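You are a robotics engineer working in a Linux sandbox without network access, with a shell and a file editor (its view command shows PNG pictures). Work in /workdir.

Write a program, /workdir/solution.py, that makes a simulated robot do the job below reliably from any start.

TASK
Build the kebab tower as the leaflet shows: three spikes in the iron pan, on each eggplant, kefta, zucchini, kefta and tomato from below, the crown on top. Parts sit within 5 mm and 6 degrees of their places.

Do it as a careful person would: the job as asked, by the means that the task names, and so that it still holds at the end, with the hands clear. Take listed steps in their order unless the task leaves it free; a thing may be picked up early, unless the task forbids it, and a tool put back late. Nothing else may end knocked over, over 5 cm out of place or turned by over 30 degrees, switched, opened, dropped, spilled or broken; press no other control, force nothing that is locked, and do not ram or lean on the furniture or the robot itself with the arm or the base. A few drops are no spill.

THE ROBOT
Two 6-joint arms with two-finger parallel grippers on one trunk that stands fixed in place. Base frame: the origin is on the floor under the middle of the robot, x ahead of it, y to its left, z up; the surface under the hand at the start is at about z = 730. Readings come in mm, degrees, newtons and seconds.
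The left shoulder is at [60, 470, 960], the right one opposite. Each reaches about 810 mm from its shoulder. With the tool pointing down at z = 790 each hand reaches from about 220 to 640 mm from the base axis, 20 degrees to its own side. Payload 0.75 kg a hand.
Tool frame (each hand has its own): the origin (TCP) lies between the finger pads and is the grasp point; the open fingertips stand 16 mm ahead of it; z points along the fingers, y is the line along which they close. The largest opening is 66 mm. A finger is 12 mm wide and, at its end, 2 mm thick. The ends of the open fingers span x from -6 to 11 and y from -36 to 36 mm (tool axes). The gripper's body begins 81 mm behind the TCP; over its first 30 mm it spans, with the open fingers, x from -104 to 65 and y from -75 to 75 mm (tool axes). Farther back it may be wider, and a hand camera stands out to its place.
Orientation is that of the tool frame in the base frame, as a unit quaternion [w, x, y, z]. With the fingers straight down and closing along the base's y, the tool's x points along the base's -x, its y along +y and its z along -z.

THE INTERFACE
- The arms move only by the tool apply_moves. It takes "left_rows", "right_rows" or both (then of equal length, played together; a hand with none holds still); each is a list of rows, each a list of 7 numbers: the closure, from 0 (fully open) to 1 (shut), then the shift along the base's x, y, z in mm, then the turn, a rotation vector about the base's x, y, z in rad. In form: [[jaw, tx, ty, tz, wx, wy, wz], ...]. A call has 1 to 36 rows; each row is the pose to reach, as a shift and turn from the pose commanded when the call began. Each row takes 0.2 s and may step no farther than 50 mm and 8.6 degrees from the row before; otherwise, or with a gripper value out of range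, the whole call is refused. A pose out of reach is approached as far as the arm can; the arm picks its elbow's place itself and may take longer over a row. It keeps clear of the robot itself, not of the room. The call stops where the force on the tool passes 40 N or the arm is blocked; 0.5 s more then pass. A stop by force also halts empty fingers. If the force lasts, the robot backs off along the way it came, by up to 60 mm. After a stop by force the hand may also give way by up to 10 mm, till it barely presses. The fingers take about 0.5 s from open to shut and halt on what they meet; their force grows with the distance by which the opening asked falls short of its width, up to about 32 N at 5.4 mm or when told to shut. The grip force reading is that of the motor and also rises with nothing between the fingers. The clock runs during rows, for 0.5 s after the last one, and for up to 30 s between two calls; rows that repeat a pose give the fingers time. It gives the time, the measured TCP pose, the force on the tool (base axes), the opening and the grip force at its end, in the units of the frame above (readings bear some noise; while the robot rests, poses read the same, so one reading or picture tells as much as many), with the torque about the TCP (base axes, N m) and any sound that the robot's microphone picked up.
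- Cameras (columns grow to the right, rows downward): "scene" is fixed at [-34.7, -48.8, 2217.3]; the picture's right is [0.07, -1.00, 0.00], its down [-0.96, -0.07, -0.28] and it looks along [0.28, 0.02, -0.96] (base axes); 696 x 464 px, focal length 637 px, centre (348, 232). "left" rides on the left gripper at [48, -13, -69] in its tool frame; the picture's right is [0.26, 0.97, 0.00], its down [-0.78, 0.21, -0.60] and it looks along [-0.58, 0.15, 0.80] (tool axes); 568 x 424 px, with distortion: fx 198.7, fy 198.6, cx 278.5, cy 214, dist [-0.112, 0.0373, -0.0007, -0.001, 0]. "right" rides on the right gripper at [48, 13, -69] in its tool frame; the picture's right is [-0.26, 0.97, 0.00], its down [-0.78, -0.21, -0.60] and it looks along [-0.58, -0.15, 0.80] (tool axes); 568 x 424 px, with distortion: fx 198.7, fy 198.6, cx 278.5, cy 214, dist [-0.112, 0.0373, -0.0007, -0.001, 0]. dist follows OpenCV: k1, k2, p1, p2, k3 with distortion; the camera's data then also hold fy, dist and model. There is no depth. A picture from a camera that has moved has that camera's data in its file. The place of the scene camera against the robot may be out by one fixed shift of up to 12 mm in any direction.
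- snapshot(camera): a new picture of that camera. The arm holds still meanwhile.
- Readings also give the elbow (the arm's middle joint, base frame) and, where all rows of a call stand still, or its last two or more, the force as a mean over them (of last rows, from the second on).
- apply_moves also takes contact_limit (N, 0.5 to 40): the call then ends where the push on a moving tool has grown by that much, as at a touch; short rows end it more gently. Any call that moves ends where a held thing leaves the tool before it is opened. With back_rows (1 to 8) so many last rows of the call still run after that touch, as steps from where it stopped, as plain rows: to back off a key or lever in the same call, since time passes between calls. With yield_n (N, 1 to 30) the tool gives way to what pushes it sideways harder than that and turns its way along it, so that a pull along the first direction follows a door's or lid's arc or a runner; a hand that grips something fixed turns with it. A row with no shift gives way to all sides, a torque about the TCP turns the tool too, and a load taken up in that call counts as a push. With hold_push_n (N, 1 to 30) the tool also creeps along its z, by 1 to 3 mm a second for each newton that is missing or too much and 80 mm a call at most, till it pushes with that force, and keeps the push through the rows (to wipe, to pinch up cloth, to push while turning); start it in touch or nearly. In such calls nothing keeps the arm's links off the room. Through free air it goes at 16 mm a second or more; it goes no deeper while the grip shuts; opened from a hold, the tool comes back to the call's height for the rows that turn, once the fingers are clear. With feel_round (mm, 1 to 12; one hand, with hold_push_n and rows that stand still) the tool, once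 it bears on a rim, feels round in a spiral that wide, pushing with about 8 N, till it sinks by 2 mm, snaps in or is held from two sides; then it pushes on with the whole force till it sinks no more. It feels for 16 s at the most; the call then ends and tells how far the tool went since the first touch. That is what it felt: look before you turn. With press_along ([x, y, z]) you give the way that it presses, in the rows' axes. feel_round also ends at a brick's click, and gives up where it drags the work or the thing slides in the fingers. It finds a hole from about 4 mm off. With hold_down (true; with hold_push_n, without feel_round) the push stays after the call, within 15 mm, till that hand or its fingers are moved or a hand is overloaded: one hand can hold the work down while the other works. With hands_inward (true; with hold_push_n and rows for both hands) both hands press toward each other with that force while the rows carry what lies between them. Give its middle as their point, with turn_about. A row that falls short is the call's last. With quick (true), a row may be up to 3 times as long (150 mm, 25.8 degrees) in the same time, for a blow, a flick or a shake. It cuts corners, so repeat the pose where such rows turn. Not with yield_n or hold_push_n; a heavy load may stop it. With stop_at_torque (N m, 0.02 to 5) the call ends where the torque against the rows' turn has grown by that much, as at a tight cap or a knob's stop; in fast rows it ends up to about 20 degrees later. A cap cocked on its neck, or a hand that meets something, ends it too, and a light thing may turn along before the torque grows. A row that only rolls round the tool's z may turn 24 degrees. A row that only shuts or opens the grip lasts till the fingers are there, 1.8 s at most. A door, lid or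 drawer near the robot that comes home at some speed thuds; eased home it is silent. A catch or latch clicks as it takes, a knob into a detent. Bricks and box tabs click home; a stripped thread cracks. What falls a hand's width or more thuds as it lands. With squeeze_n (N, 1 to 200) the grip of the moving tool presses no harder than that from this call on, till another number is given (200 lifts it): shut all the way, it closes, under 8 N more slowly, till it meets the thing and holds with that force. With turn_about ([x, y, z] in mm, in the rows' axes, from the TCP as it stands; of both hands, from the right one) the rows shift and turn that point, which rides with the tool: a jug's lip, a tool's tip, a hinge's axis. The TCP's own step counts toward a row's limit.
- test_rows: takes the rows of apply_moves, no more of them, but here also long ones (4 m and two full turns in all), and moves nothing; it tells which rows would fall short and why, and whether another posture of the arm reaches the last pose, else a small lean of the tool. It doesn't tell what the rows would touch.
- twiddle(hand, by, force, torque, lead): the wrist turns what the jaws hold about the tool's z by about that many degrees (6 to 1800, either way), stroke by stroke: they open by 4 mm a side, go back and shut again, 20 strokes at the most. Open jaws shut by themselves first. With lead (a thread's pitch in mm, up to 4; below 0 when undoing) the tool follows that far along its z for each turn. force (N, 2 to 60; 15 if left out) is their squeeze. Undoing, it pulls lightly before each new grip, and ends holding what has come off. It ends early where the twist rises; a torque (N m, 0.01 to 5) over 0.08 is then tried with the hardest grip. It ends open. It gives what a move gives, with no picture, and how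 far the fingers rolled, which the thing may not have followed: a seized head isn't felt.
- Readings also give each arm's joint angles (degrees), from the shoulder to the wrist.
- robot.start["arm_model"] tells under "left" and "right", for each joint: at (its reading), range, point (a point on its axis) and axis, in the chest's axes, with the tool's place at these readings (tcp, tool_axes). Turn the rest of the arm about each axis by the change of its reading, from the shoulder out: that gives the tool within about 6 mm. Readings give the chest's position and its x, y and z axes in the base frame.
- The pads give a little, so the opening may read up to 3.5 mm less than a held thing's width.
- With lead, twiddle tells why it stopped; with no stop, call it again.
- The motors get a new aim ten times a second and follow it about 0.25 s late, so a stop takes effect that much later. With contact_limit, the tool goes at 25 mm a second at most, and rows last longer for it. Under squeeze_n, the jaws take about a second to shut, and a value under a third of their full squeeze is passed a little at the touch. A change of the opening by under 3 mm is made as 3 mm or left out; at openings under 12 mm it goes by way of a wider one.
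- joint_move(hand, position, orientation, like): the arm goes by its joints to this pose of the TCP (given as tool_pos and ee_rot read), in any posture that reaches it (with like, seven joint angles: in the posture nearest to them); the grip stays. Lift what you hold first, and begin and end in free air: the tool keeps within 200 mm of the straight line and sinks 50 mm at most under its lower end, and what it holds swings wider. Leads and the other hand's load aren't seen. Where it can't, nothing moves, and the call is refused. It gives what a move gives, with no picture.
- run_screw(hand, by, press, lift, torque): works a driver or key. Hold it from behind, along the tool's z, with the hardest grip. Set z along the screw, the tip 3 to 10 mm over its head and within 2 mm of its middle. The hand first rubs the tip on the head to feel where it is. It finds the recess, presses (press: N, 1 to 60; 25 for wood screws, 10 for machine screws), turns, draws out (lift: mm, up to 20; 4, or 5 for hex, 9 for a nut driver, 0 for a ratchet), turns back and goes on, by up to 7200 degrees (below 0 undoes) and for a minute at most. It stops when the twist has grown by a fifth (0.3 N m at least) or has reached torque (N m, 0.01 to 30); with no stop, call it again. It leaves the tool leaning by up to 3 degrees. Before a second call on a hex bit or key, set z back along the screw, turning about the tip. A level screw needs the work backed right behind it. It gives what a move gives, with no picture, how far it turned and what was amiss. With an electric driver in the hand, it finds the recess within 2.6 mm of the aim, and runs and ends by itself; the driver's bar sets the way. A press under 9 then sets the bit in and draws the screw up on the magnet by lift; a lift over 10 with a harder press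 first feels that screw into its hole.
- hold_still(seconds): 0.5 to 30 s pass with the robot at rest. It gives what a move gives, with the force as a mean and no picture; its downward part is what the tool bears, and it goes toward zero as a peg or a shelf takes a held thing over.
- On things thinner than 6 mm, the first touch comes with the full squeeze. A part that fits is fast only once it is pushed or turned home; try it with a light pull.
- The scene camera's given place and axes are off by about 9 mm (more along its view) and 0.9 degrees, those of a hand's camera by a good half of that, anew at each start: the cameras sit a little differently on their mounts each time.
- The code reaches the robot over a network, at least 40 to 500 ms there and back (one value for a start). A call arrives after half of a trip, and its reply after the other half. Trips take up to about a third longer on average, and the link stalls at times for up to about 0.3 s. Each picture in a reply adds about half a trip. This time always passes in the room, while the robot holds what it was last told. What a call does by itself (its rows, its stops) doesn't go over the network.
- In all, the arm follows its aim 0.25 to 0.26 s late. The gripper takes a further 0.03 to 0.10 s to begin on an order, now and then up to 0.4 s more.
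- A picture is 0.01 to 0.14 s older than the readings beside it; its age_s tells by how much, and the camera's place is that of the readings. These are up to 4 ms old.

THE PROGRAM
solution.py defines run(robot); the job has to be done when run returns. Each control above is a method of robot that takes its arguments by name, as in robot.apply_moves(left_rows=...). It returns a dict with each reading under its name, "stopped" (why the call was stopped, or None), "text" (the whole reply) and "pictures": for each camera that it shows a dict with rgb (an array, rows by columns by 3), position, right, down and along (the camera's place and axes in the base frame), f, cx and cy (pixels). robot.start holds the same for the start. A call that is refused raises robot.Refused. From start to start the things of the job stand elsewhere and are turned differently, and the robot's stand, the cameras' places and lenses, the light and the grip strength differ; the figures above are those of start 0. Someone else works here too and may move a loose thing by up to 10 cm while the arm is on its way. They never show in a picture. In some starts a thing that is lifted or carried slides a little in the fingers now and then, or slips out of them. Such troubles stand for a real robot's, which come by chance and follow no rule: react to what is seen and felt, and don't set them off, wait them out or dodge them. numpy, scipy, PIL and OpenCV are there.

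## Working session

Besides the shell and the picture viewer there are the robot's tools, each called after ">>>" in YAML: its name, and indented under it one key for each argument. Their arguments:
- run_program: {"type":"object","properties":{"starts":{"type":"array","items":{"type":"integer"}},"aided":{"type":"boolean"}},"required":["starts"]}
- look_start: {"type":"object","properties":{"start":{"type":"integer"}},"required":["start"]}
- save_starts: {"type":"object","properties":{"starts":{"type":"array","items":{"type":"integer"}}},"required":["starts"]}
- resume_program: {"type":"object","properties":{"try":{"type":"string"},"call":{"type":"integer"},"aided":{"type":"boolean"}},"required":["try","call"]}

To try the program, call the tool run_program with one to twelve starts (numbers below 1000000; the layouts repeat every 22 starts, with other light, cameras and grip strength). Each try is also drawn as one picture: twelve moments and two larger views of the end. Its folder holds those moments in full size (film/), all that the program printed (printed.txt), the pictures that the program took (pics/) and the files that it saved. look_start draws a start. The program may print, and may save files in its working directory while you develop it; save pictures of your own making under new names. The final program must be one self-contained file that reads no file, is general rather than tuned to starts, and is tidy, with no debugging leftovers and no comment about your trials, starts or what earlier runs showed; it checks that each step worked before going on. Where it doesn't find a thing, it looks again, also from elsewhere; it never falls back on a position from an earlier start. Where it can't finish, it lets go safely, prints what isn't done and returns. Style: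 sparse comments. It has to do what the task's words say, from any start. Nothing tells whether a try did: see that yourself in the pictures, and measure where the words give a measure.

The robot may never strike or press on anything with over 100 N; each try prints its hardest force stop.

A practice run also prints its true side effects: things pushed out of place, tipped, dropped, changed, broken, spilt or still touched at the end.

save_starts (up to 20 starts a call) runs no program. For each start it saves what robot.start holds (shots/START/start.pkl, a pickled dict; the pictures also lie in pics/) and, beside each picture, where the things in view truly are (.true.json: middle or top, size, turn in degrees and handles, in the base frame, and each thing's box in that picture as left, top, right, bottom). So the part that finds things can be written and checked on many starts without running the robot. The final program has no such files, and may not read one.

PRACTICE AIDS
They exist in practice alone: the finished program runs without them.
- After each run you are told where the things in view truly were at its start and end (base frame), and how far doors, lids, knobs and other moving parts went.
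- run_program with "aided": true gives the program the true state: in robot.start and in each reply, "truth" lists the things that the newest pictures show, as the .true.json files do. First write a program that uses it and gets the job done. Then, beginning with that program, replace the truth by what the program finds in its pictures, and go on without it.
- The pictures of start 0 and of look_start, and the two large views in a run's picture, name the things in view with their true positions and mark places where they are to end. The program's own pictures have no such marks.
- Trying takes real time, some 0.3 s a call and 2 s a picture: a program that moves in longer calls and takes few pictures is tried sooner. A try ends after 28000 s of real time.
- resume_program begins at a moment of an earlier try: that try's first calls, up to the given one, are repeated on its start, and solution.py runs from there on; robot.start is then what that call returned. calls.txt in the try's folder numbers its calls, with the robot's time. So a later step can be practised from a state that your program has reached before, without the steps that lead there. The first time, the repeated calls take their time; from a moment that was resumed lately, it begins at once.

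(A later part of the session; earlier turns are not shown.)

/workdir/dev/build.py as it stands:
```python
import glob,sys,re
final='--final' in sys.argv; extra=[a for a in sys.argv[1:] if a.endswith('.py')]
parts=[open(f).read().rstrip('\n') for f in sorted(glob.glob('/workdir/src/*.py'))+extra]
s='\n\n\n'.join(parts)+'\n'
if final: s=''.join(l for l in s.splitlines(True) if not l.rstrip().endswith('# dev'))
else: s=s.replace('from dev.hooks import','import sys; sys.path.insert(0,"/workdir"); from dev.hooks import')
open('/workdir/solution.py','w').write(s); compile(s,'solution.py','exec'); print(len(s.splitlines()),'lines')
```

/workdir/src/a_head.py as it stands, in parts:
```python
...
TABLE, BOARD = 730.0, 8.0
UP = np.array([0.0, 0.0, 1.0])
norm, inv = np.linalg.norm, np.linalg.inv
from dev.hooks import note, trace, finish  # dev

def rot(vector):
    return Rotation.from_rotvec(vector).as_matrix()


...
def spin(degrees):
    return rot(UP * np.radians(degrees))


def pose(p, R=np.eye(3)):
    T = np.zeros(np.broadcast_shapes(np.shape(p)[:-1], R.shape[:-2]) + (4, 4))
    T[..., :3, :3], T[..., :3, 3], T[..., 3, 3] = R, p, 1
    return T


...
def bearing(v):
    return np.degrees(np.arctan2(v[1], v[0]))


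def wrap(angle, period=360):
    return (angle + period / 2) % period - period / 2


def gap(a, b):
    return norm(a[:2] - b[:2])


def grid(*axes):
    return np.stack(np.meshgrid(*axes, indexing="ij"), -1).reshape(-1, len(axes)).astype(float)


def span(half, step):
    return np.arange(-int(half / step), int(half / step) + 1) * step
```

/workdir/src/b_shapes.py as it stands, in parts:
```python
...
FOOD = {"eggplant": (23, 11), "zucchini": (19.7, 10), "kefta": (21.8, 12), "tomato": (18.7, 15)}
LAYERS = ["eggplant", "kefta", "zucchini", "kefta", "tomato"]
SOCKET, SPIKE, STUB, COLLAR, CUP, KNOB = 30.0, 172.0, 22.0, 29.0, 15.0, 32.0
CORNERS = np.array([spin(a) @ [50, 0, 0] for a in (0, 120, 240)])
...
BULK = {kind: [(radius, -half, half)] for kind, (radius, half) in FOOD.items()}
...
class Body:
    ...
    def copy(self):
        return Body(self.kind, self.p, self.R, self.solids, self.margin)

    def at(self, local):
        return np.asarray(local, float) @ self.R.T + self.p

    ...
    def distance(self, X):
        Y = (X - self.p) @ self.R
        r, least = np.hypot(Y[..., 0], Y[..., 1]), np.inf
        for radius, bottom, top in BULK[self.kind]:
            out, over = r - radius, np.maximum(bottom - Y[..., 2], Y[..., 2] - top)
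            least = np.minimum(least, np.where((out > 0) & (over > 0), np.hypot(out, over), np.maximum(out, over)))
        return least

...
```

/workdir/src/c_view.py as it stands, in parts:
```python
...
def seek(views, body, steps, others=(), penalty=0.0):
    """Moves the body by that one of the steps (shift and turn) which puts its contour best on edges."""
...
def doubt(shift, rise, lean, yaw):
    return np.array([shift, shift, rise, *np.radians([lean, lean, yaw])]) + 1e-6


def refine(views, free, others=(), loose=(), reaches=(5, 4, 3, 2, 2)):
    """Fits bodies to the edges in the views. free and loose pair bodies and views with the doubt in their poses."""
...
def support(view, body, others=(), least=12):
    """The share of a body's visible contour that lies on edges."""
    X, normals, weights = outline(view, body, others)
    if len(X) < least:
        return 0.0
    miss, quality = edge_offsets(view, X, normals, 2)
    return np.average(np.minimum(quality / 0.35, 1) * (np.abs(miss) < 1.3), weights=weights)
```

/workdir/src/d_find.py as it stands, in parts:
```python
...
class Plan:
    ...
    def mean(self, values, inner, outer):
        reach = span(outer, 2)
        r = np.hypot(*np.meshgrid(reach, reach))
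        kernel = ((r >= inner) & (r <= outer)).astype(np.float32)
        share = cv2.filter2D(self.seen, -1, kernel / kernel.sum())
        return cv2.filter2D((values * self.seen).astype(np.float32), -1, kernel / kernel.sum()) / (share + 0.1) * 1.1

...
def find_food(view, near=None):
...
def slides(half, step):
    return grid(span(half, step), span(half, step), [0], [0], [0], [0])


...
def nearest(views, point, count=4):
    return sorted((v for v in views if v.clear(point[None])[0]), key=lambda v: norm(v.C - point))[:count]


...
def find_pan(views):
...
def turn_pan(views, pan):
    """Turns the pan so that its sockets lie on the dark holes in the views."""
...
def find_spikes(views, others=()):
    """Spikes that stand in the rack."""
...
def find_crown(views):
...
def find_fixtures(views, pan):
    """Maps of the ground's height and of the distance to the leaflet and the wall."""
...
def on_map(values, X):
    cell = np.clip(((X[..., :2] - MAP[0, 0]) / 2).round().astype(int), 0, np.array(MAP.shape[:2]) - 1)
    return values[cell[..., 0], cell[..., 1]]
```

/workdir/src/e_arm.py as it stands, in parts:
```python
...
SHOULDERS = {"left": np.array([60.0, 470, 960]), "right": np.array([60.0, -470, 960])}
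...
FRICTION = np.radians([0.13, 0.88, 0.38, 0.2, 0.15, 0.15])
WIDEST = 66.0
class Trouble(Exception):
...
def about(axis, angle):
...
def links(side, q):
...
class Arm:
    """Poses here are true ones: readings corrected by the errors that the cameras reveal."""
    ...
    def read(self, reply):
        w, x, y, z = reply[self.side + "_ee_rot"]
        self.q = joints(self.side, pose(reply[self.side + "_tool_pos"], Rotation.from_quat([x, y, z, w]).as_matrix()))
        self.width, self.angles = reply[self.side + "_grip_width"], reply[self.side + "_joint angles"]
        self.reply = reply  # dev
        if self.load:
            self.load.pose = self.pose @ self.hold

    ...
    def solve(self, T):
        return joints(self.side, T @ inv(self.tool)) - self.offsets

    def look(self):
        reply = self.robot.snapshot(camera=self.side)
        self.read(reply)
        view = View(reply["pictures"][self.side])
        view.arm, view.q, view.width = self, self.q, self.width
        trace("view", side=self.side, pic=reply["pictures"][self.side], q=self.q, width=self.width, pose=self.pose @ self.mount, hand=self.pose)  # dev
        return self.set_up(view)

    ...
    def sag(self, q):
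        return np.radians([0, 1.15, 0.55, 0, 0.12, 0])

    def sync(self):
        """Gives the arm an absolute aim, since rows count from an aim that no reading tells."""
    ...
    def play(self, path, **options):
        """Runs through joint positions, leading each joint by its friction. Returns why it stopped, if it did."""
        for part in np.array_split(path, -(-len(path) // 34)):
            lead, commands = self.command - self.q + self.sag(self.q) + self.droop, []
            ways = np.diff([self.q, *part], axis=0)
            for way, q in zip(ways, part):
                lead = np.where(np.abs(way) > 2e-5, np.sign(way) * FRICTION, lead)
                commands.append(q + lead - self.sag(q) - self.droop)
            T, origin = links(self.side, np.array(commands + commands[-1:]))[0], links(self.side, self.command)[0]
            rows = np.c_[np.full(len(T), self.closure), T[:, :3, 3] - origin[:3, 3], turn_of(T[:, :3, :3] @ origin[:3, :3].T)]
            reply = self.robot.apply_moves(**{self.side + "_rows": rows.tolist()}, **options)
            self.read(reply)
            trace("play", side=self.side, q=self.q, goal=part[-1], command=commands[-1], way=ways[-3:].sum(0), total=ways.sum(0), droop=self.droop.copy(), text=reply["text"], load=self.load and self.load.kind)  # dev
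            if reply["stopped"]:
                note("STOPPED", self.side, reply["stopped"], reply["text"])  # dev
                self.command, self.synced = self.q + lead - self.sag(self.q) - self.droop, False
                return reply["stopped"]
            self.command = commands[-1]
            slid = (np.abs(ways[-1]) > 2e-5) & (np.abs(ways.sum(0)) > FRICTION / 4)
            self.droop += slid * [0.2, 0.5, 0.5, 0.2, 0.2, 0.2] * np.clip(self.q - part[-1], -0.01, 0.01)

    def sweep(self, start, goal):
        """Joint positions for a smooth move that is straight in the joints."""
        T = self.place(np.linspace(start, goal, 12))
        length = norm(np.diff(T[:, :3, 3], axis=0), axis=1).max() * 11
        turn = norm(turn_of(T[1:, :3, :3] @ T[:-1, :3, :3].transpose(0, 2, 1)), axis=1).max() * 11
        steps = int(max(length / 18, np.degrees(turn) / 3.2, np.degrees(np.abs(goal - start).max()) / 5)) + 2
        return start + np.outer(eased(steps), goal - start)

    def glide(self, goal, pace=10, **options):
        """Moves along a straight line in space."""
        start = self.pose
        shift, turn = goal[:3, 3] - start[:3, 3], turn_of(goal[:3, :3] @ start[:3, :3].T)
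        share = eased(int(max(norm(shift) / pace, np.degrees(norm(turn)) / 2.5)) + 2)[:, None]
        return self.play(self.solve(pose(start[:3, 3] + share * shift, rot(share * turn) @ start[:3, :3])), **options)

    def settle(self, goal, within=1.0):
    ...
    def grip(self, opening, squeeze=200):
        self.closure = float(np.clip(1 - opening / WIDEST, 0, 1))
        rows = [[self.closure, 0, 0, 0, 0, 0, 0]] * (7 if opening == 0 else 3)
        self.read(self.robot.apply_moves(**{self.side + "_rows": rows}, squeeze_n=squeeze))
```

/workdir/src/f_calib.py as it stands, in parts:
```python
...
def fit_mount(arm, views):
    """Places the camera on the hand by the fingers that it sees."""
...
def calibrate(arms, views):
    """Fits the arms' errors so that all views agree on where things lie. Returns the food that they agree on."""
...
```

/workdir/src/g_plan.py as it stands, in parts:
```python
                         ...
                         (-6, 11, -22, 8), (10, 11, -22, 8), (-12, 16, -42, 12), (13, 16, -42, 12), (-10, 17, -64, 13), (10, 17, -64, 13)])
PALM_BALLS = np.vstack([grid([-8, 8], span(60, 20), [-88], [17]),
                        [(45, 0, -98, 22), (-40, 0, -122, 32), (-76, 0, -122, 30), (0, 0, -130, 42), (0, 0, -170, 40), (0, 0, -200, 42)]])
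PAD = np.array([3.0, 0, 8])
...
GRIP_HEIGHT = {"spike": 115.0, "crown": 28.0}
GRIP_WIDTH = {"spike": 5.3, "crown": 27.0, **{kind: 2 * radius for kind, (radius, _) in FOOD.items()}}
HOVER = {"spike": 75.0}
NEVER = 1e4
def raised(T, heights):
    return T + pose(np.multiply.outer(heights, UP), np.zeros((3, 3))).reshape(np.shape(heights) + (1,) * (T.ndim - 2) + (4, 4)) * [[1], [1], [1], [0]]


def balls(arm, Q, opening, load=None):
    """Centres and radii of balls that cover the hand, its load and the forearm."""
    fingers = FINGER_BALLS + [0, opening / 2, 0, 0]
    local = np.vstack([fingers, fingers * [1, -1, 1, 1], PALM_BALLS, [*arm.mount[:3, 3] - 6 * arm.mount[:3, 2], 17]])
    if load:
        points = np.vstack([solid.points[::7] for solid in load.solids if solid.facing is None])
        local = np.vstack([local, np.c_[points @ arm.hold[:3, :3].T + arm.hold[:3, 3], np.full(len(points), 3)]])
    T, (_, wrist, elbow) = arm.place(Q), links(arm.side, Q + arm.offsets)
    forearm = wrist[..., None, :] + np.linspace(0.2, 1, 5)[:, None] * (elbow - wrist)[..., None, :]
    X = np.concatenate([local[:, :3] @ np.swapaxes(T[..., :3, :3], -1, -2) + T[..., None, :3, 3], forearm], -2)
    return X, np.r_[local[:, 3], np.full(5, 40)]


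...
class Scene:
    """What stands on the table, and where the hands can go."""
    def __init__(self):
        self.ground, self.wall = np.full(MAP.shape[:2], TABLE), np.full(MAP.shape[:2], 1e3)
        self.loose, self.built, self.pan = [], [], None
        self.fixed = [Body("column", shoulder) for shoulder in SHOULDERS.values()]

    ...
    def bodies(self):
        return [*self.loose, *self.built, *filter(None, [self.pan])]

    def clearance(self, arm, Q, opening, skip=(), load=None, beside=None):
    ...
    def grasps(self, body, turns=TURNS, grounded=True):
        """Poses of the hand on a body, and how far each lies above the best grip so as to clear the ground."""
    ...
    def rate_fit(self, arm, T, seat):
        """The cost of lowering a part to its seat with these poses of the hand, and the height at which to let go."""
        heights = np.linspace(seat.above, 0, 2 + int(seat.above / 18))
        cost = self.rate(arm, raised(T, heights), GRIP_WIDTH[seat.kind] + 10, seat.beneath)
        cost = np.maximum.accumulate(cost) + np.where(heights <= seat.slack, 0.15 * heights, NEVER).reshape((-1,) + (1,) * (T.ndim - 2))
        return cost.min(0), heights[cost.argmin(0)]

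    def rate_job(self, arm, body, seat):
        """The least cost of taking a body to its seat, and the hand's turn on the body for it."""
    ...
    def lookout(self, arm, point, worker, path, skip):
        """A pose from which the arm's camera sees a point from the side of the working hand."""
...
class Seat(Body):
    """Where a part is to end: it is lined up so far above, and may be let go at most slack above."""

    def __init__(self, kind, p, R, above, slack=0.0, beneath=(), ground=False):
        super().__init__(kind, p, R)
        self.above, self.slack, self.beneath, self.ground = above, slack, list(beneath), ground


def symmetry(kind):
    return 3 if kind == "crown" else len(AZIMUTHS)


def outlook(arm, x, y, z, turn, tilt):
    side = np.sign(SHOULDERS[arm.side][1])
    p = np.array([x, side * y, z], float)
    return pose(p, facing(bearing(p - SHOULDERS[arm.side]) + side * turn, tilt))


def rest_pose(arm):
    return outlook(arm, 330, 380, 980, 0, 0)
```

View /workdir/v/a.png

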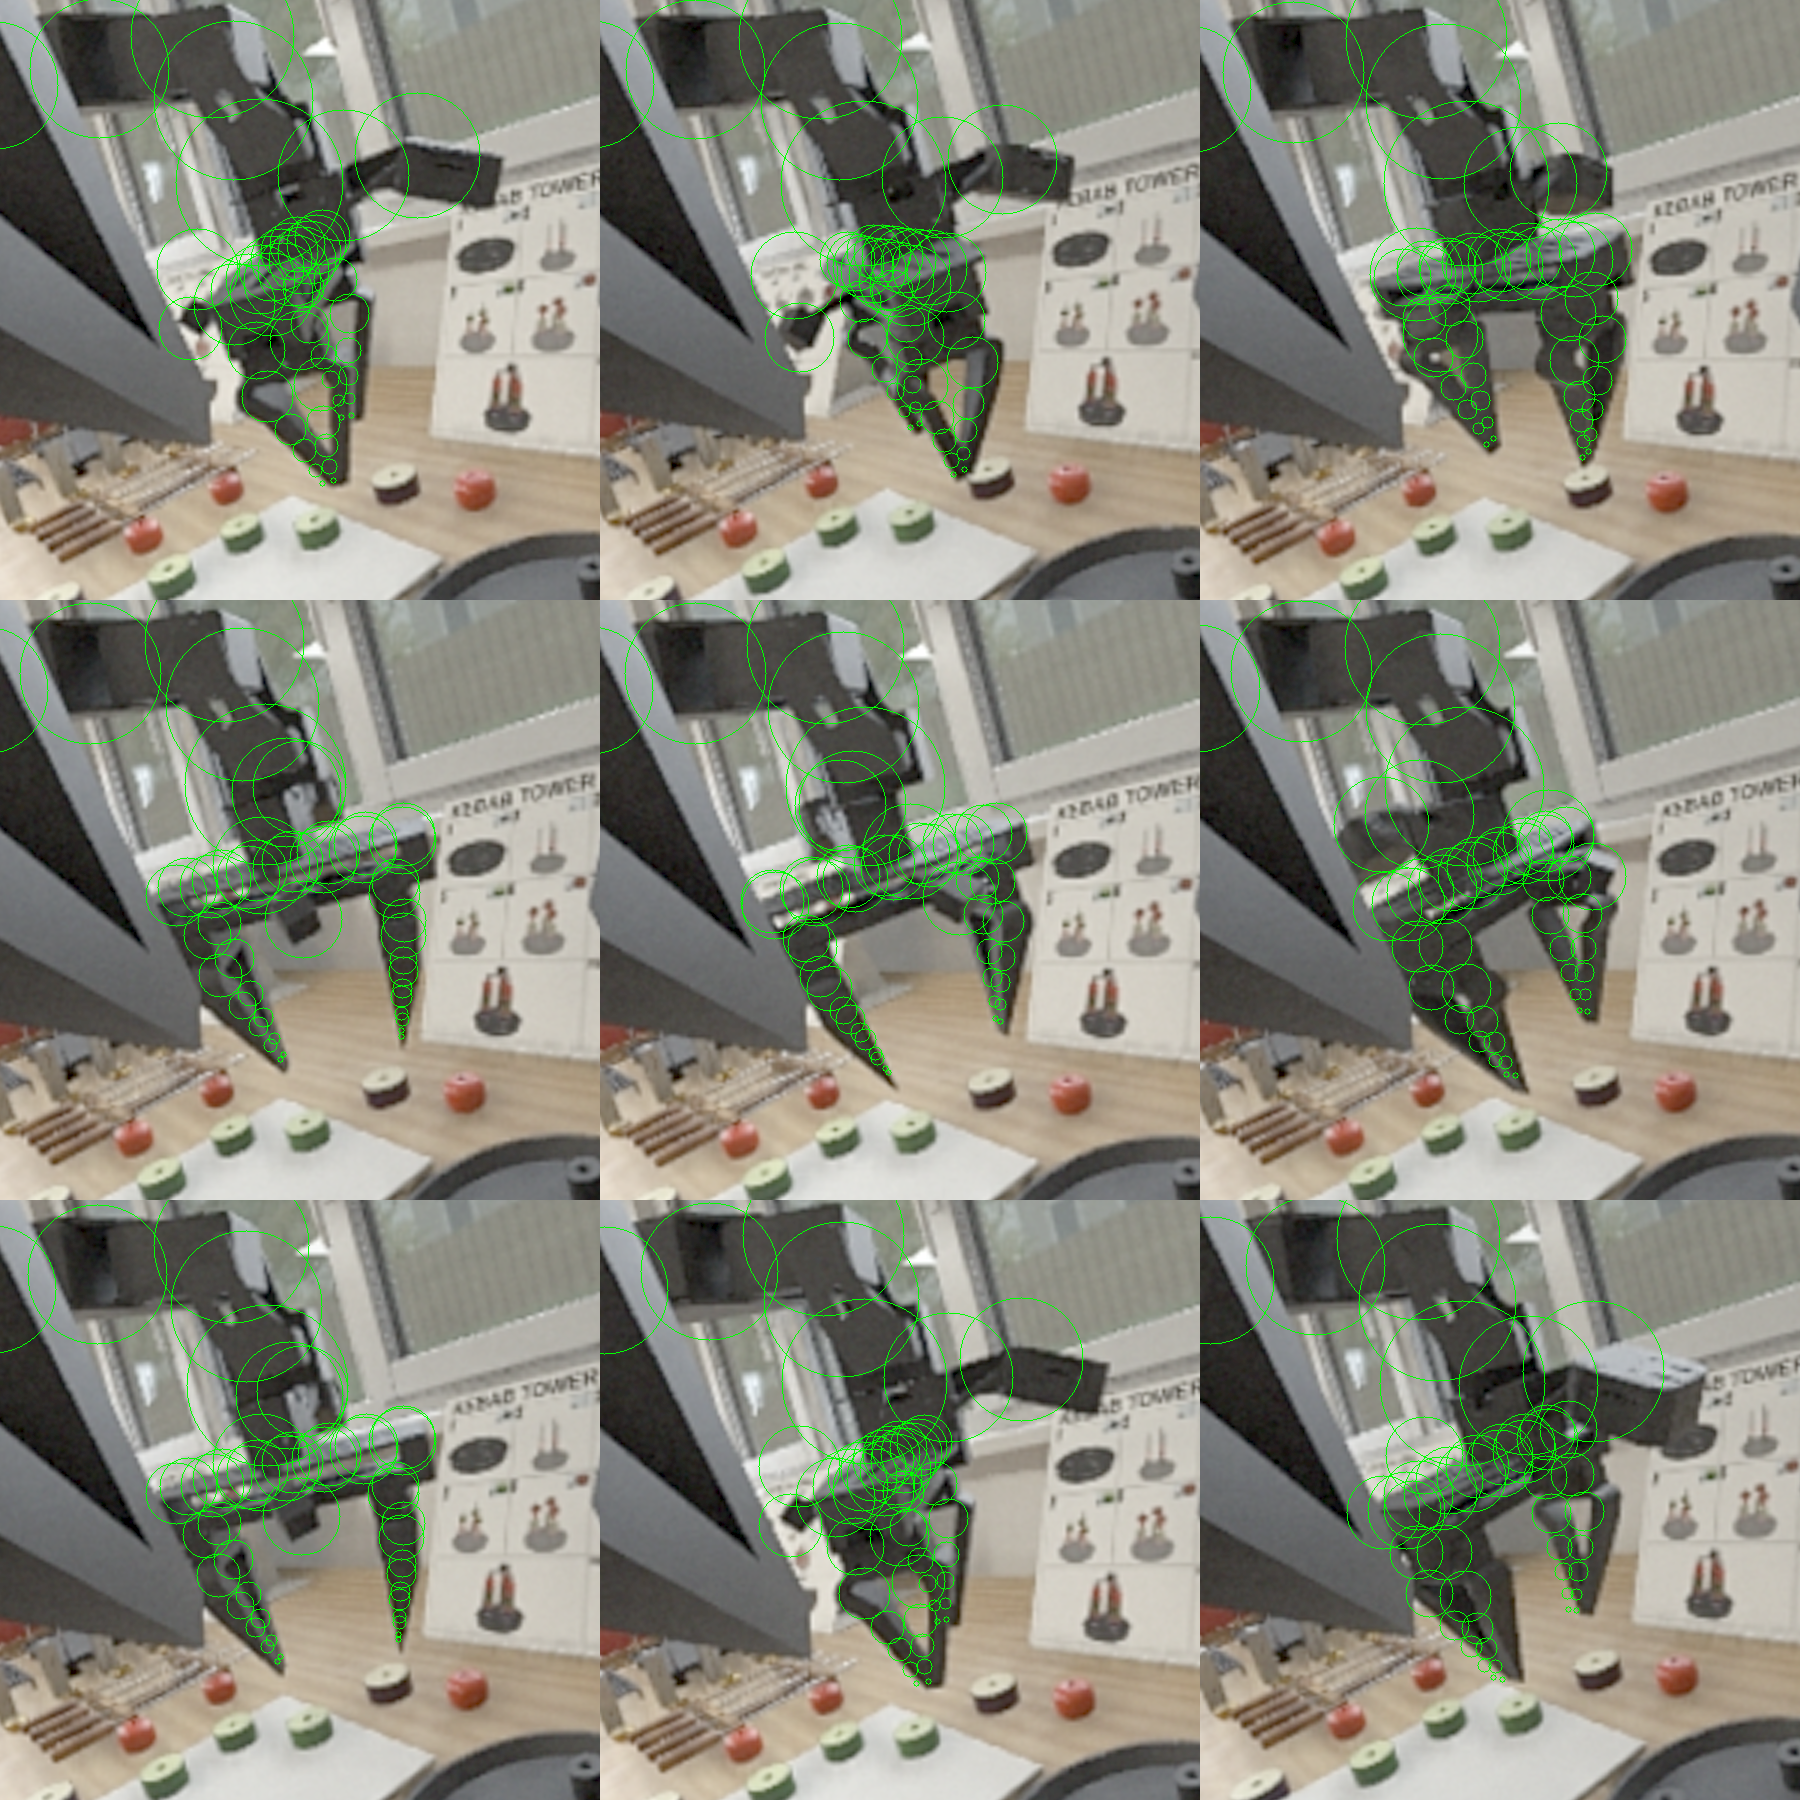

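```bash
cd /workdir && ls runs/007_start1/pics | head -12; python3 - <<'E'
p='src/g_plan.py'; s=open(p).read()
s=s.replace('''PALM_BALLS = np.vstack([grid([-8, 8], span(60, 20), [-88], [17]),
                        [(45, 0, -98, 22), (-40, 0, -122, 32), (-76, 0, -122, 30), (0, 0, -130, 42), (0, 0, -170, 40), (0, 0, -200, 42)]])''',
'''PALM_BALLS = np.vstack([grid([-11, 9], span(60, 20), [-87], [17]), grid([-88, -62], [-10, 10], [-112], [22]),
                        [(36, 0, -84, 15), (-35, 0, -122, 30), (0, 0, -130, 42), (0, 0, -170, 40), (0, 0, -200, 42)]])''')
s=s.replace("- 6 * arm.mount[:3, 2], 17]])","- 6 * arm.mount[:3, 2], 14]])")
s=s.replace('''    return T + pose(np.multiply.outer(heights, UP), np.zeros((3, 3))).reshape(np.shape(heights) + (1,) * (T.ndim - 2) + (4, 4)) * [[1], [1], [1], [0]]''',
'''    return pose(np.multiply.outer(heights, UP)).reshape(np.shape(heights) + (1,) * (T.ndim - 2) + (4, 4)) @ T''')
s=s.replace("heights = np.linspace(seat.above, 0, 2 + int(seat.above / 18))","heights = np.linspace(seat.above, min(seat.slack, 5), 2 + int(seat.above / 18))")
s=s.replace("GRIP_WIDTH[seat.kind] + 10, seat.beneath)","GRIP_WIDTH[seat.kind] + 10)")
s=s.replace('''    def __init__(self, kind, p, R, above, slack=0.0, beneath=(), ground=False):
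        super().__init__(kind, p, R)
        self.above, self.slack, self.beneath, self.ground = above, slack, list(beneath), ground''','''    def __init__(self, kind, p, R, above, slack=0.0, ground=False):
        super().__init__(kind, p, R)
        self.above, self.slack, self.ground = above, slack, ground''')
s=s.replace('''        self.loose, self.built, self.pan = [], [], None
''','''        self.loose, self.pan, self.stacks = [], None, [[], [], [], []]
''')
s=s.replace("return [*self.loose, *self.built, *filter(None, [self.pan])]","return [*self.loose, *sum(self.stacks, []), *filter(None, [self.pan])]")
open(p,'w').write(s)
p='src/e_arm.py'; s=open(p).read()
s=s.replace('''            lead, commands = self.command - self.q + self.sag(self.q) + self.droop, []
            ways = np.diff([self.q, *part], axis=0)
            for way, q in zip(ways, part):
                lead = np.where(np.abs(way) > 2e-5, np.sign(way) * FRICTION, lead)
                commands.append(q + lead - self.sag(q) - self.droop)
            T, origin = links(self.side, np.array(commands + commands[-1:]))[0], links(self.side, self.command)[0]''',
'''            ways = np.diff([self.q, *part], axis=0)
            leads = FRICTION * np.sign(ways) * (np.abs(ways) > 2e-5)
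            commands = part + leads - self.sag(part) - self.droop
            T, origin = links(self.side, np.vstack([commands, commands[-1]]))[0], links(self.side, self.command)[0]''')
s=s.replace("self.command, self.synced = self.q + lead - self.sag(self.q) - self.droop, False","self.command, self.synced = self.q - self.sag(self.q) - self.droop, False")
s=s.replace('''        trace("view", side=self.side, pic=reply["pictures"][self.side], q=self.q, width=self.width, pose=self.pose @ self.mount, hand=self.pose)  # dev
''','''        view.number = count()  # dev
''')
open(p,'w').write(s)
p='src/a_head.py'; s=open(p).read()
s=s.replace("import note, trace, finish","import note, trace, finish, count, show")
open(p,'w').write(s)
E
cat > dev/hooks.py <<'E'
import pickle, time, numpy as np
np.set_printoptions(precision=2,suppress=True,linewidth=220)
LOG=[]; NOTES=[]; N=[0]; CALLS=[0]
def note(*a):
    NOTES.append('[c%d p%d %ds] '%(CALLS[0],N[0],time.process_time())+' '.join(str(round(float(x),2)) if isinstance(x,(float,np.floating)) else str(x) for x in a))
def trace(tag,**k): LOG.append((tag,dict(k,call=CALLS[0])))
def count(): N[0]+=1; return N[0]
def show(tag,views,bodies):
    trace('show',name=tag,views=[(v.number,v.arm.side,v.pose,v.q,v.width,v.arm.place(v.q)) for v in views],bodies=[(b.kind,b.pose) for b in bodies])
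def finish():
    open('notes.txt','w').write('\n'.join(NOTES)+'\n'); pickle.dump(LOG,open('log.pkl','wb'))
class Counted:
    def __init__(s,r): s.r=r; s.start=r.start; s.Refused=r.Refused
    def __getattr__(s,k):
        f=getattr(s.r,k)
        def g(**a):
            r=f(**a); CALLS[0]+=1
            t=r['text']
            if any(w in t.lower() for w in('click','thud','sound','heard','crack')): note('SOUND',[l for l in t.splitlines() if any(w in l.lower() for w in('click','thud','sound','heard','crack'))])
            return r
        return g
E
cat > src/h_job.py <<'E'
# ---------------------------------------------------------------- the job

OUTLOOKS = [(360, 420, 950, -15, 0), (400, 330, 950, 30, 5), (330, 230, 950, -35, 0), (300, 100, 950, 10, 5),
            (400, 80, 960, 30, 35), (430, 170, 960, -30, 35), (500, 400, 960, -35, 30)]
SQUEEZE = {"spike": 25, "crown": 25}
CROWN_DEPTH = 10.0


class Cook:
    def __init__(self, robot):
        self.arms, self.scene = [Arm(robot, side) for side in SHOULDERS], Scene()

    def other(self, arm):
        return self.arms[arm is self.arms[0]]

    def travel(self, arm, goal):
        other = self.other(arm)
        if not arm.synced:
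            arm.sync()
        for last in (False, True):
            beside = balls(other, other.q, other.width, other.load)
            clash = self.scene.clearance(arm, arm.solve(raised(goal, np.array([0, -40]))), WIDEST, self.scene.bodies, beside=beside)[0] < 10
            route = None if clash and not last else self.scene.route(arm, goal, beside)
            if route:
                break
            if last or other.load:
                raise Trouble("there is no free way for the arm")
            self.drive(other, self.scene.route(other, rest_pose(other), balls(arm, arm.q, arm.width, arm.load)) or [])
        self.drive(arm, route)

    def drive(self, arm, route):
        legs = [arm.sweep(a, b) for a, b in zip(route, route[1:]) if norm(a - b) > 1e-4]
        if legs and arm.play(np.vstack(legs)):
            raise Trouble("the arm was stopped on its way")

    def survey(self):
        views, scene = [], self.scene
        for arm in self.arms:
            self.travel(arm, rest_pose(arm))
        for arm in self.arms:
            own = []
            for place in OUTLOOKS:
                self.drive(arm, [arm.q, arm.solve(outlook(arm, *place))])
                own.append(arm.look())
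            self.drive(arm, [arm.q, arm.solve(rest_pose(arm))])
            fit_mount(arm, own)
            views += own
        scene.loose = calibrate(self.arms, views)
        scene.pan = find_pan(views)
        if scene.pan is None:
            raise Trouble("the pan is not to be seen")
        scene.pan = turn_pan(nearest(views, scene.pan.p, 6), scene.pan)
        refine(nearest(views, scene.pan.p, 6), [(scene.pan, doubt(2, 1, 0, 2))])
        scene.ground, scene.wall = find_fixtures(views, scene.pan)
        for food in scene.loose:
            refine(nearest(views, food.p, 3), [(food, doubt(2, 2, 12, 0))], scene.loose)
        for view in views:
            self.notice(view)
        spikes = find_spikes(views)
        scene.loose += spikes + list(filter(None, [find_crown(views)]))
        scene.fixed += [Body("rack", [*spike.p[:2], TABLE]) for spike in spikes]
        for body in scene.bodies:  # dev
            note("found", body.kind, body.p, body.lean, bearing(body.R[:, 0]))  # dev
        show("survey", views, scene.bodies)  # dev
        trace("scene", ground=scene.ground, wall=scene.wall, arms=[(a.offsets, a.tool, a.mount) for a in self.arms])  # dev

    def notice(self, view, near=None):
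        """Adds the food in a view that is not known yet."""
        for food in find_food(view, near):
            if all(gap(food.p, body.p) > 30 for body in self.scene.bodies) and norm(food.p - view.C) < 450 and food.score > 0.7:
                self.scene.loose.append(food)
                note("noticed", food.kind, food.p, food.score)  # dev

    def confirm(self, view, body, reach):
        """Measures a loose thing anew. False if it is not where it was."""
        others, fresh = [other for other in self.scene.bodies if other is not body], body.copy()
        seek([view], fresh, slides(reach, reach / 8), others)
        refine([view], [(fresh, doubt(3, 1.5, 4, 0) if body.kind in FOOD else doubt(3, 1, 0.6, 3 * (body.kind == "crown")))], others)
        score = support(view, fresh, others)
        note("  confirm", body.kind, fresh.p - body.p, "lean", fresh.lean, "score", score)  # dev
        show("confirm", [view], [fresh])  # dev
        if score > 0.5:
            body.pose = fresh.pose
        return score > 0.5

    def seat(self, kind, k):
        stacks = self.scene.stacks
        if kind == "spike":
            return Seat(kind, self.scene.pan.at(CORNERS[k] + (SOCKET - STUB) * UP), np.eye(3), STUB + 7)
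        if kind == "crown":
            tips = np.array([stack[0].at(SPIKE * UP) for stack in stacks[:3]])
            yaw = np.angle(((tips - tips.mean(0)) @ [1, 1j, 0]) @ (CORNERS @ [1, -1j, 0]), deg=True)
            return Seat(kind, tips.mean(0) - CROWN_DEPTH * UP, spin(yaw), CROWN_DEPTH + 7)
        spike, half = stacks[k][0], FOOD[kind][1]
        level = COLLAR + sum(2 * FOOD[food.kind][1] for food in stacks[k][1:]) + half
        return Seat(kind, spike.at(level * UP), spike.R, SPIKE - level + half + 7, SPIKE - level - half - 6)

    def fetch(self, kind, k):
        """Takes a part of this kind in a hand that can bring it to its seat."""
        seat, scene = self.seat(kind, k), self.scene
        parts = [body for body in scene.loose if body.kind == kind]
        if not parts:
            raise Trouble(f"no {kind} is to be seen")
        jobs = [(*scene.rate_job(arm, part, seat), arm, part) for arm in self.arms for part in parts]
        cost, turn, arm, part = min(jobs, key=lambda job: job[0])
        note("FETCH", kind, k, arm.side, part.p, "costs", np.array([j[0] for j in jobs]))  # dev
        if cost >= NEVER:
            self.pass_on(parts, seat)
            return self.fetch(kind, k)
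        self.pick(arm, part, turn)
        return arm

    def pass_on(self, parts, seat):
        """Lays a part where a hand can take it that reaches the seat."""
        scene, kind = self.scene, seat.kind
        radius, bottom, _ = BULK[kind][0]
        spots = grid(np.arange(280, 620, 20), np.arange(-260, 261, 20), [TABLE + 15])
        levels = on_map(scene.ground, spots[:, None] + grid(*[span(radius + 8, radius + 8)] * 2, [0]))
        room = np.min([body.distance(spots) for body in scene.bodies + scene.fixed] + [on_map(scene.wall, spots)], 0) - radius
        far = np.max([norm((spots - shoulder)[:, :2], axis=1) for shoulder in SHOULDERS.values()], 0)
        merit = np.where((np.ptp(levels, axis=1) == 0) & (room > 18), np.minimum(room, 45) - np.maximum(far - 600, 0) / 3, -NEVER)
        options = []
        for _ in range(6):
            i = merit.argmax()
            if merit[i] > -NEVER:
                spot = Seat(kind, [*spots[i, :2], levels[i, 0] - bottom], np.eye(3), 40, ground=True)
                onward = min(scene.rate_job(arm, spot, seat)[0] for arm in self.arms)
                if onward < NEVER:
                    options += [(onward + job[0], job[1], arm, part, spot) for arm in self.arms for part in parts for job in [scene.rate_job(arm, part, spot)]]
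            merit[norm(spots - spots[i], axis=1) < 45] = -NEVER
        cost, turn, arm, part, spot = min(options, key=lambda option: option[0], default=[NEVER] * 5)
        if cost >= NEVER:
            raise Trouble(f"no hand can bring the {kind} to its place")
        note("RELAY", arm.side, part.p, spot.p, cost)  # dev
        self.pick(arm, part, turn)
        self.approach(arm, spot)
        arm.glide(self.aim(arm, spot, 4))
        arm.settle(self.aim(arm, spot, 1))
        self.let_go(arm, 50)
        scene.loose.append(part)
        self.confirm(arm.look(), part, 8)

    def pick(self, arm, part, turn):
        scene, width, hover = self.scene, GRIP_WIDTH[part.kind], HOVER.get(part.kind, 50)
        note("  pick", "heading", bearing((part.R @ turn)[:, 2]), "tilt", np.degrees(np.arccos(-turn[2, 2])), "rise", scene.grasps(part, turn)[1])  # dev
        self.travel(arm, raised(scene.grasps(part, turn)[0], hover))
        if arm.width < WIDEST - 2:
            arm.grip(WIDEST)
        if not self.confirm(arm.look(), part, 8):
            raise Trouble(f"the {part.kind} has moved")
        arm.grip(width + 14)
        arm.glide(raised(scene.grasps(part, turn)[0], 8))
        if not self.confirm(arm.look(), part, 3):
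            arm.glide(raised(arm.pose, hover))
            raise Trouble(f"the {part.kind} has moved")
        goal = scene.grasps(part, turn)[0]
        arm.glide(goal, 4)
        arm.settle(goal, 1.5)
        arm.grip(0, SQUEEZE.get(part.kind, 5))
        note("  gripped", arm.width, "of", width, "miss", (inv(goal) @ arm.pose)[:3, 3], arm.reply[arm.side + "_grip_force"])  # dev
        if abs(arm.width - width + 1.5) > 3.5:
            arm.grip(width + 14)
            arm.glide(raised(arm.pose, hover))
            raise Trouble(f"the {part.kind} was not gripped")
        scene.loose.remove(part)
        arm.load, arm.hold = part, inv(arm.pose) @ part.pose
        arm.hold[1, 3] -= (arm.hold @ [0, 0, GRIP_HEIGHT.get(part.kind, 0), 1])[1]
        if arm.glide(raised(arm.pose, 45), 6):
            raise Trouble(f"the {part.kind} did not come up")
        self.check_load(arm, arm.look())

    def check_load(self, arm, view):
        load = arm.load
        before = load.copy()  # dev
        seek([view], load, np.c_[grid(span(5, 1), [0], span(5, 1)) @ arm.pose[:3, :3].T, np.zeros((121, 3))])
        refine([view], [(load, doubt(2, 2, 3, 2 * (load.kind == "crown")))])
        arm.hold = inv(arm.pose) @ load.pose
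        note("  in hand", arm.hold[:3, 3], (load.p - before.p) @ arm.pose[:3, :3], "lean", load.lean, "score", support(view, load), "width", arm.width)  # dev
        show("in hand", [view], [load])  # dev
        if abs(arm.width - GRIP_WIDTH[load.kind] + 1.5) > 3.5:
            raise Trouble(f"the {load.kind} has left the hand")

    def approach(self, arm, seat):
        """Brings the load over a seat. Returns the height at which it can be let go."""
        turns = about(2, np.radians(np.arange(0, 360, 360 / symmetry(seat.kind))))
        T = pose(seat.p, seat.R @ turns) @ inv(arm.hold)
        cost, height = self.scene.rate_fit(arm, T, seat)
        best = cost.argmin()
        note("  approach", "cost", cost[best], "height", height[best], "heading", bearing(T[best][:3, 2]), np.degrees(arm.solve(T[best])))  # dev
        if cost[best] >= NEVER:
            raise Trouble(f"the {seat.kind} can't reach its place as it is held")
        self.travel(arm, raised(T[best], seat.above + 8))
        return height[best]

    def aim(self, arm, seat, height):
        """The hand's pose that puts its load on the seat's axis, so high above it."""
        load = arm.load
        R = rot(np.cross(load.axis, seat.axis)) @ load.R
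        if load.kind == "crown":
            R = spin(wrap(bearing(seat.R[:, 0]) - bearing(R[:, 0]), 120)) @ R
        return pose(seat.at(height * UP), R) @ inv(arm.hold)

    def measure(self, arm, k):
        """Sees the load and what it goes on from two sides."""
        scene, load, own, side = self.scene, arm.load, arm.look(), self.other(arm).look()
        side.screens += own.screens
        self.check_load(arm, own)
        if load.kind == "spike":
            bases = [(scene.pan, doubt(3, 1, 0.3, 1.5))]
        else:
            bases = [(stack[0], doubt(2, 1, 1, 0)) for stack in (scene.stacks[:3] if load.kind == "crown" else [scene.stacks[k]])]
        others, twin = scene.bodies + [load], load.copy()
        seek([side], twin, np.c_[grid(span(6, 1), span(6, 1), [0]) @ side.R.T, np.zeros((169, 3))], scene.bodies)
        side.C = side.C + load.p - twin.p
        before = [b.copy() for b, _ in bases]  # dev
        for base, _ in bases:
            seek([own, side], base, slides(5, 0.5), others)
        refine([own, side], [(load, doubt(1, 1, 2, 2 * (load.kind == "crown"))), *bases], others, [(side, doubt(2, 2, 0.3, 0.3))], (3, 2, 2, 2))
        arm.hold = inv(arm.pose) @ load.pose
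        note("  measure", "side shift", load.p - twin.p, "base moved", *[b.p - c.p for (b, _), c in zip(bases, before)], "lean", load.lean, bases[0][0].lean, "scores", np.array([support(v, b, others) for b in (load, bases[0][0]) for v in (own, side)]))  # dev
        show("measure", [own, side], [load] + [b for b, _ in bases])  # dev

    def miss(self, arm, seat):
        """Where the load's lower end is, seen from the seat."""
        bottom = BULK[seat.kind][0][1]
        return (arm.load.at(bottom * UP) - seat.at(bottom * UP)) @ seat.R

    def fit(self, arm, k):
        scene, load, helper = self.scene, arm.load, self.other(arm)
        seat = self.seat(load.kind, k)
        lowest = self.approach(arm, seat)
        path = arm.solve(raised(self.aim(arm, seat, 0), np.linspace(seat.above + 10, lowest, 3)))
        point = seat.at((seat.above + (15 if load.kind == "spike" else -10)) * UP)
        self.travel(helper, scene.lookout(helper, point, arm, path, scene.stacks[k] + [scene.pan]))
        if helper.width < WIDEST - 2:
            helper.grip(WIDEST)
        for _ in range(5):
            self.measure(arm, k)
            seat = self.seat(load.kind, k)
            miss = self.miss(arm, seat)
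            note("  miss", miss, "above", seat.above)  # dev
            arm.settle(self.aim(arm, seat, seat.above - 2), 0.8)
            if norm(miss[:2]) < 2 and abs(miss[2] - seat.above) < 4:
                break
        arm.glide(self.aim(arm, seat, seat.above - 15), 3)
        note("  entered", self.miss(arm, seat), arm.reply[arm.side + "_force"])  # dev
        self.measure(arm, k)
        seat = self.seat(load.kind, k)
        note("  miss", self.miss(arm, seat))  # dev
        arm.glide(self.aim(arm, seat, lowest), 6)
        note("  down", self.miss(arm, seat), arm.reply[arm.side + "_force"])  # dev
        if load.kind not in FOOD:  # dev
            self.measure(arm, k)  # dev
            note("  miss", self.miss(arm, self.seat(load.kind, k)))  # dev
        self.let_go(arm, seat.above - lowest + (60 if load.kind == "spike" else 10))
        load.pose = pose(seat.p, load.R if load.kind == "crown" else seat.R)
        scene.stacks[k].append(load)
        views = [arm.look(), helper.look()]
        views[1].screens += views[0].screens
        refine(views, [(load, doubt(2, 4, 2, 0))], scene.bodies, [(views[1], doubt(1, 1, 0.2, 0.2))])
        note("  PLACED", load.kind, load.p - seat.p, load.lean, np.array([support(v, load, scene.bodies) for v in views]))  # dev
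        show("placed", views, scene.stacks[k])  # dev

    def let_go(self, arm, lift):
        load, arm.load = arm.load, None
        arm.grip(GRIP_WIDTH[load.kind] + 10)
        arm.glide(raised(arm.pose, lift))

    def build(self):
        self.survey()
        order = np.argsort(-self.scene.pan.at(CORNERS)[:, 0])
        for kind, k in [(kind, k) for kind in ["spike", *LAYERS] for k in order] + [("crown", 3)]:
            self.fit(self.fetch(kind, k), k)
        for arm in self.arms:
            self.travel(arm, rest_pose(arm))


def run(robot):
    from dev.hooks import Counted; robot = Counted(robot)  # dev
    try:
        Cook(robot).build()
    except Trouble as trouble:
        print("Not done:", trouble)
    finally:  # dev
        finish()  # dev
E
python3 dev/build.py
```

```text
000_left.json
000_left.png
000_right.json
000_right.png
000_scene.json
000_scene.png
005_left.json
005_left.png
008_left.json
008_left.png
011_left.json
011_left.png
1249 lines
```

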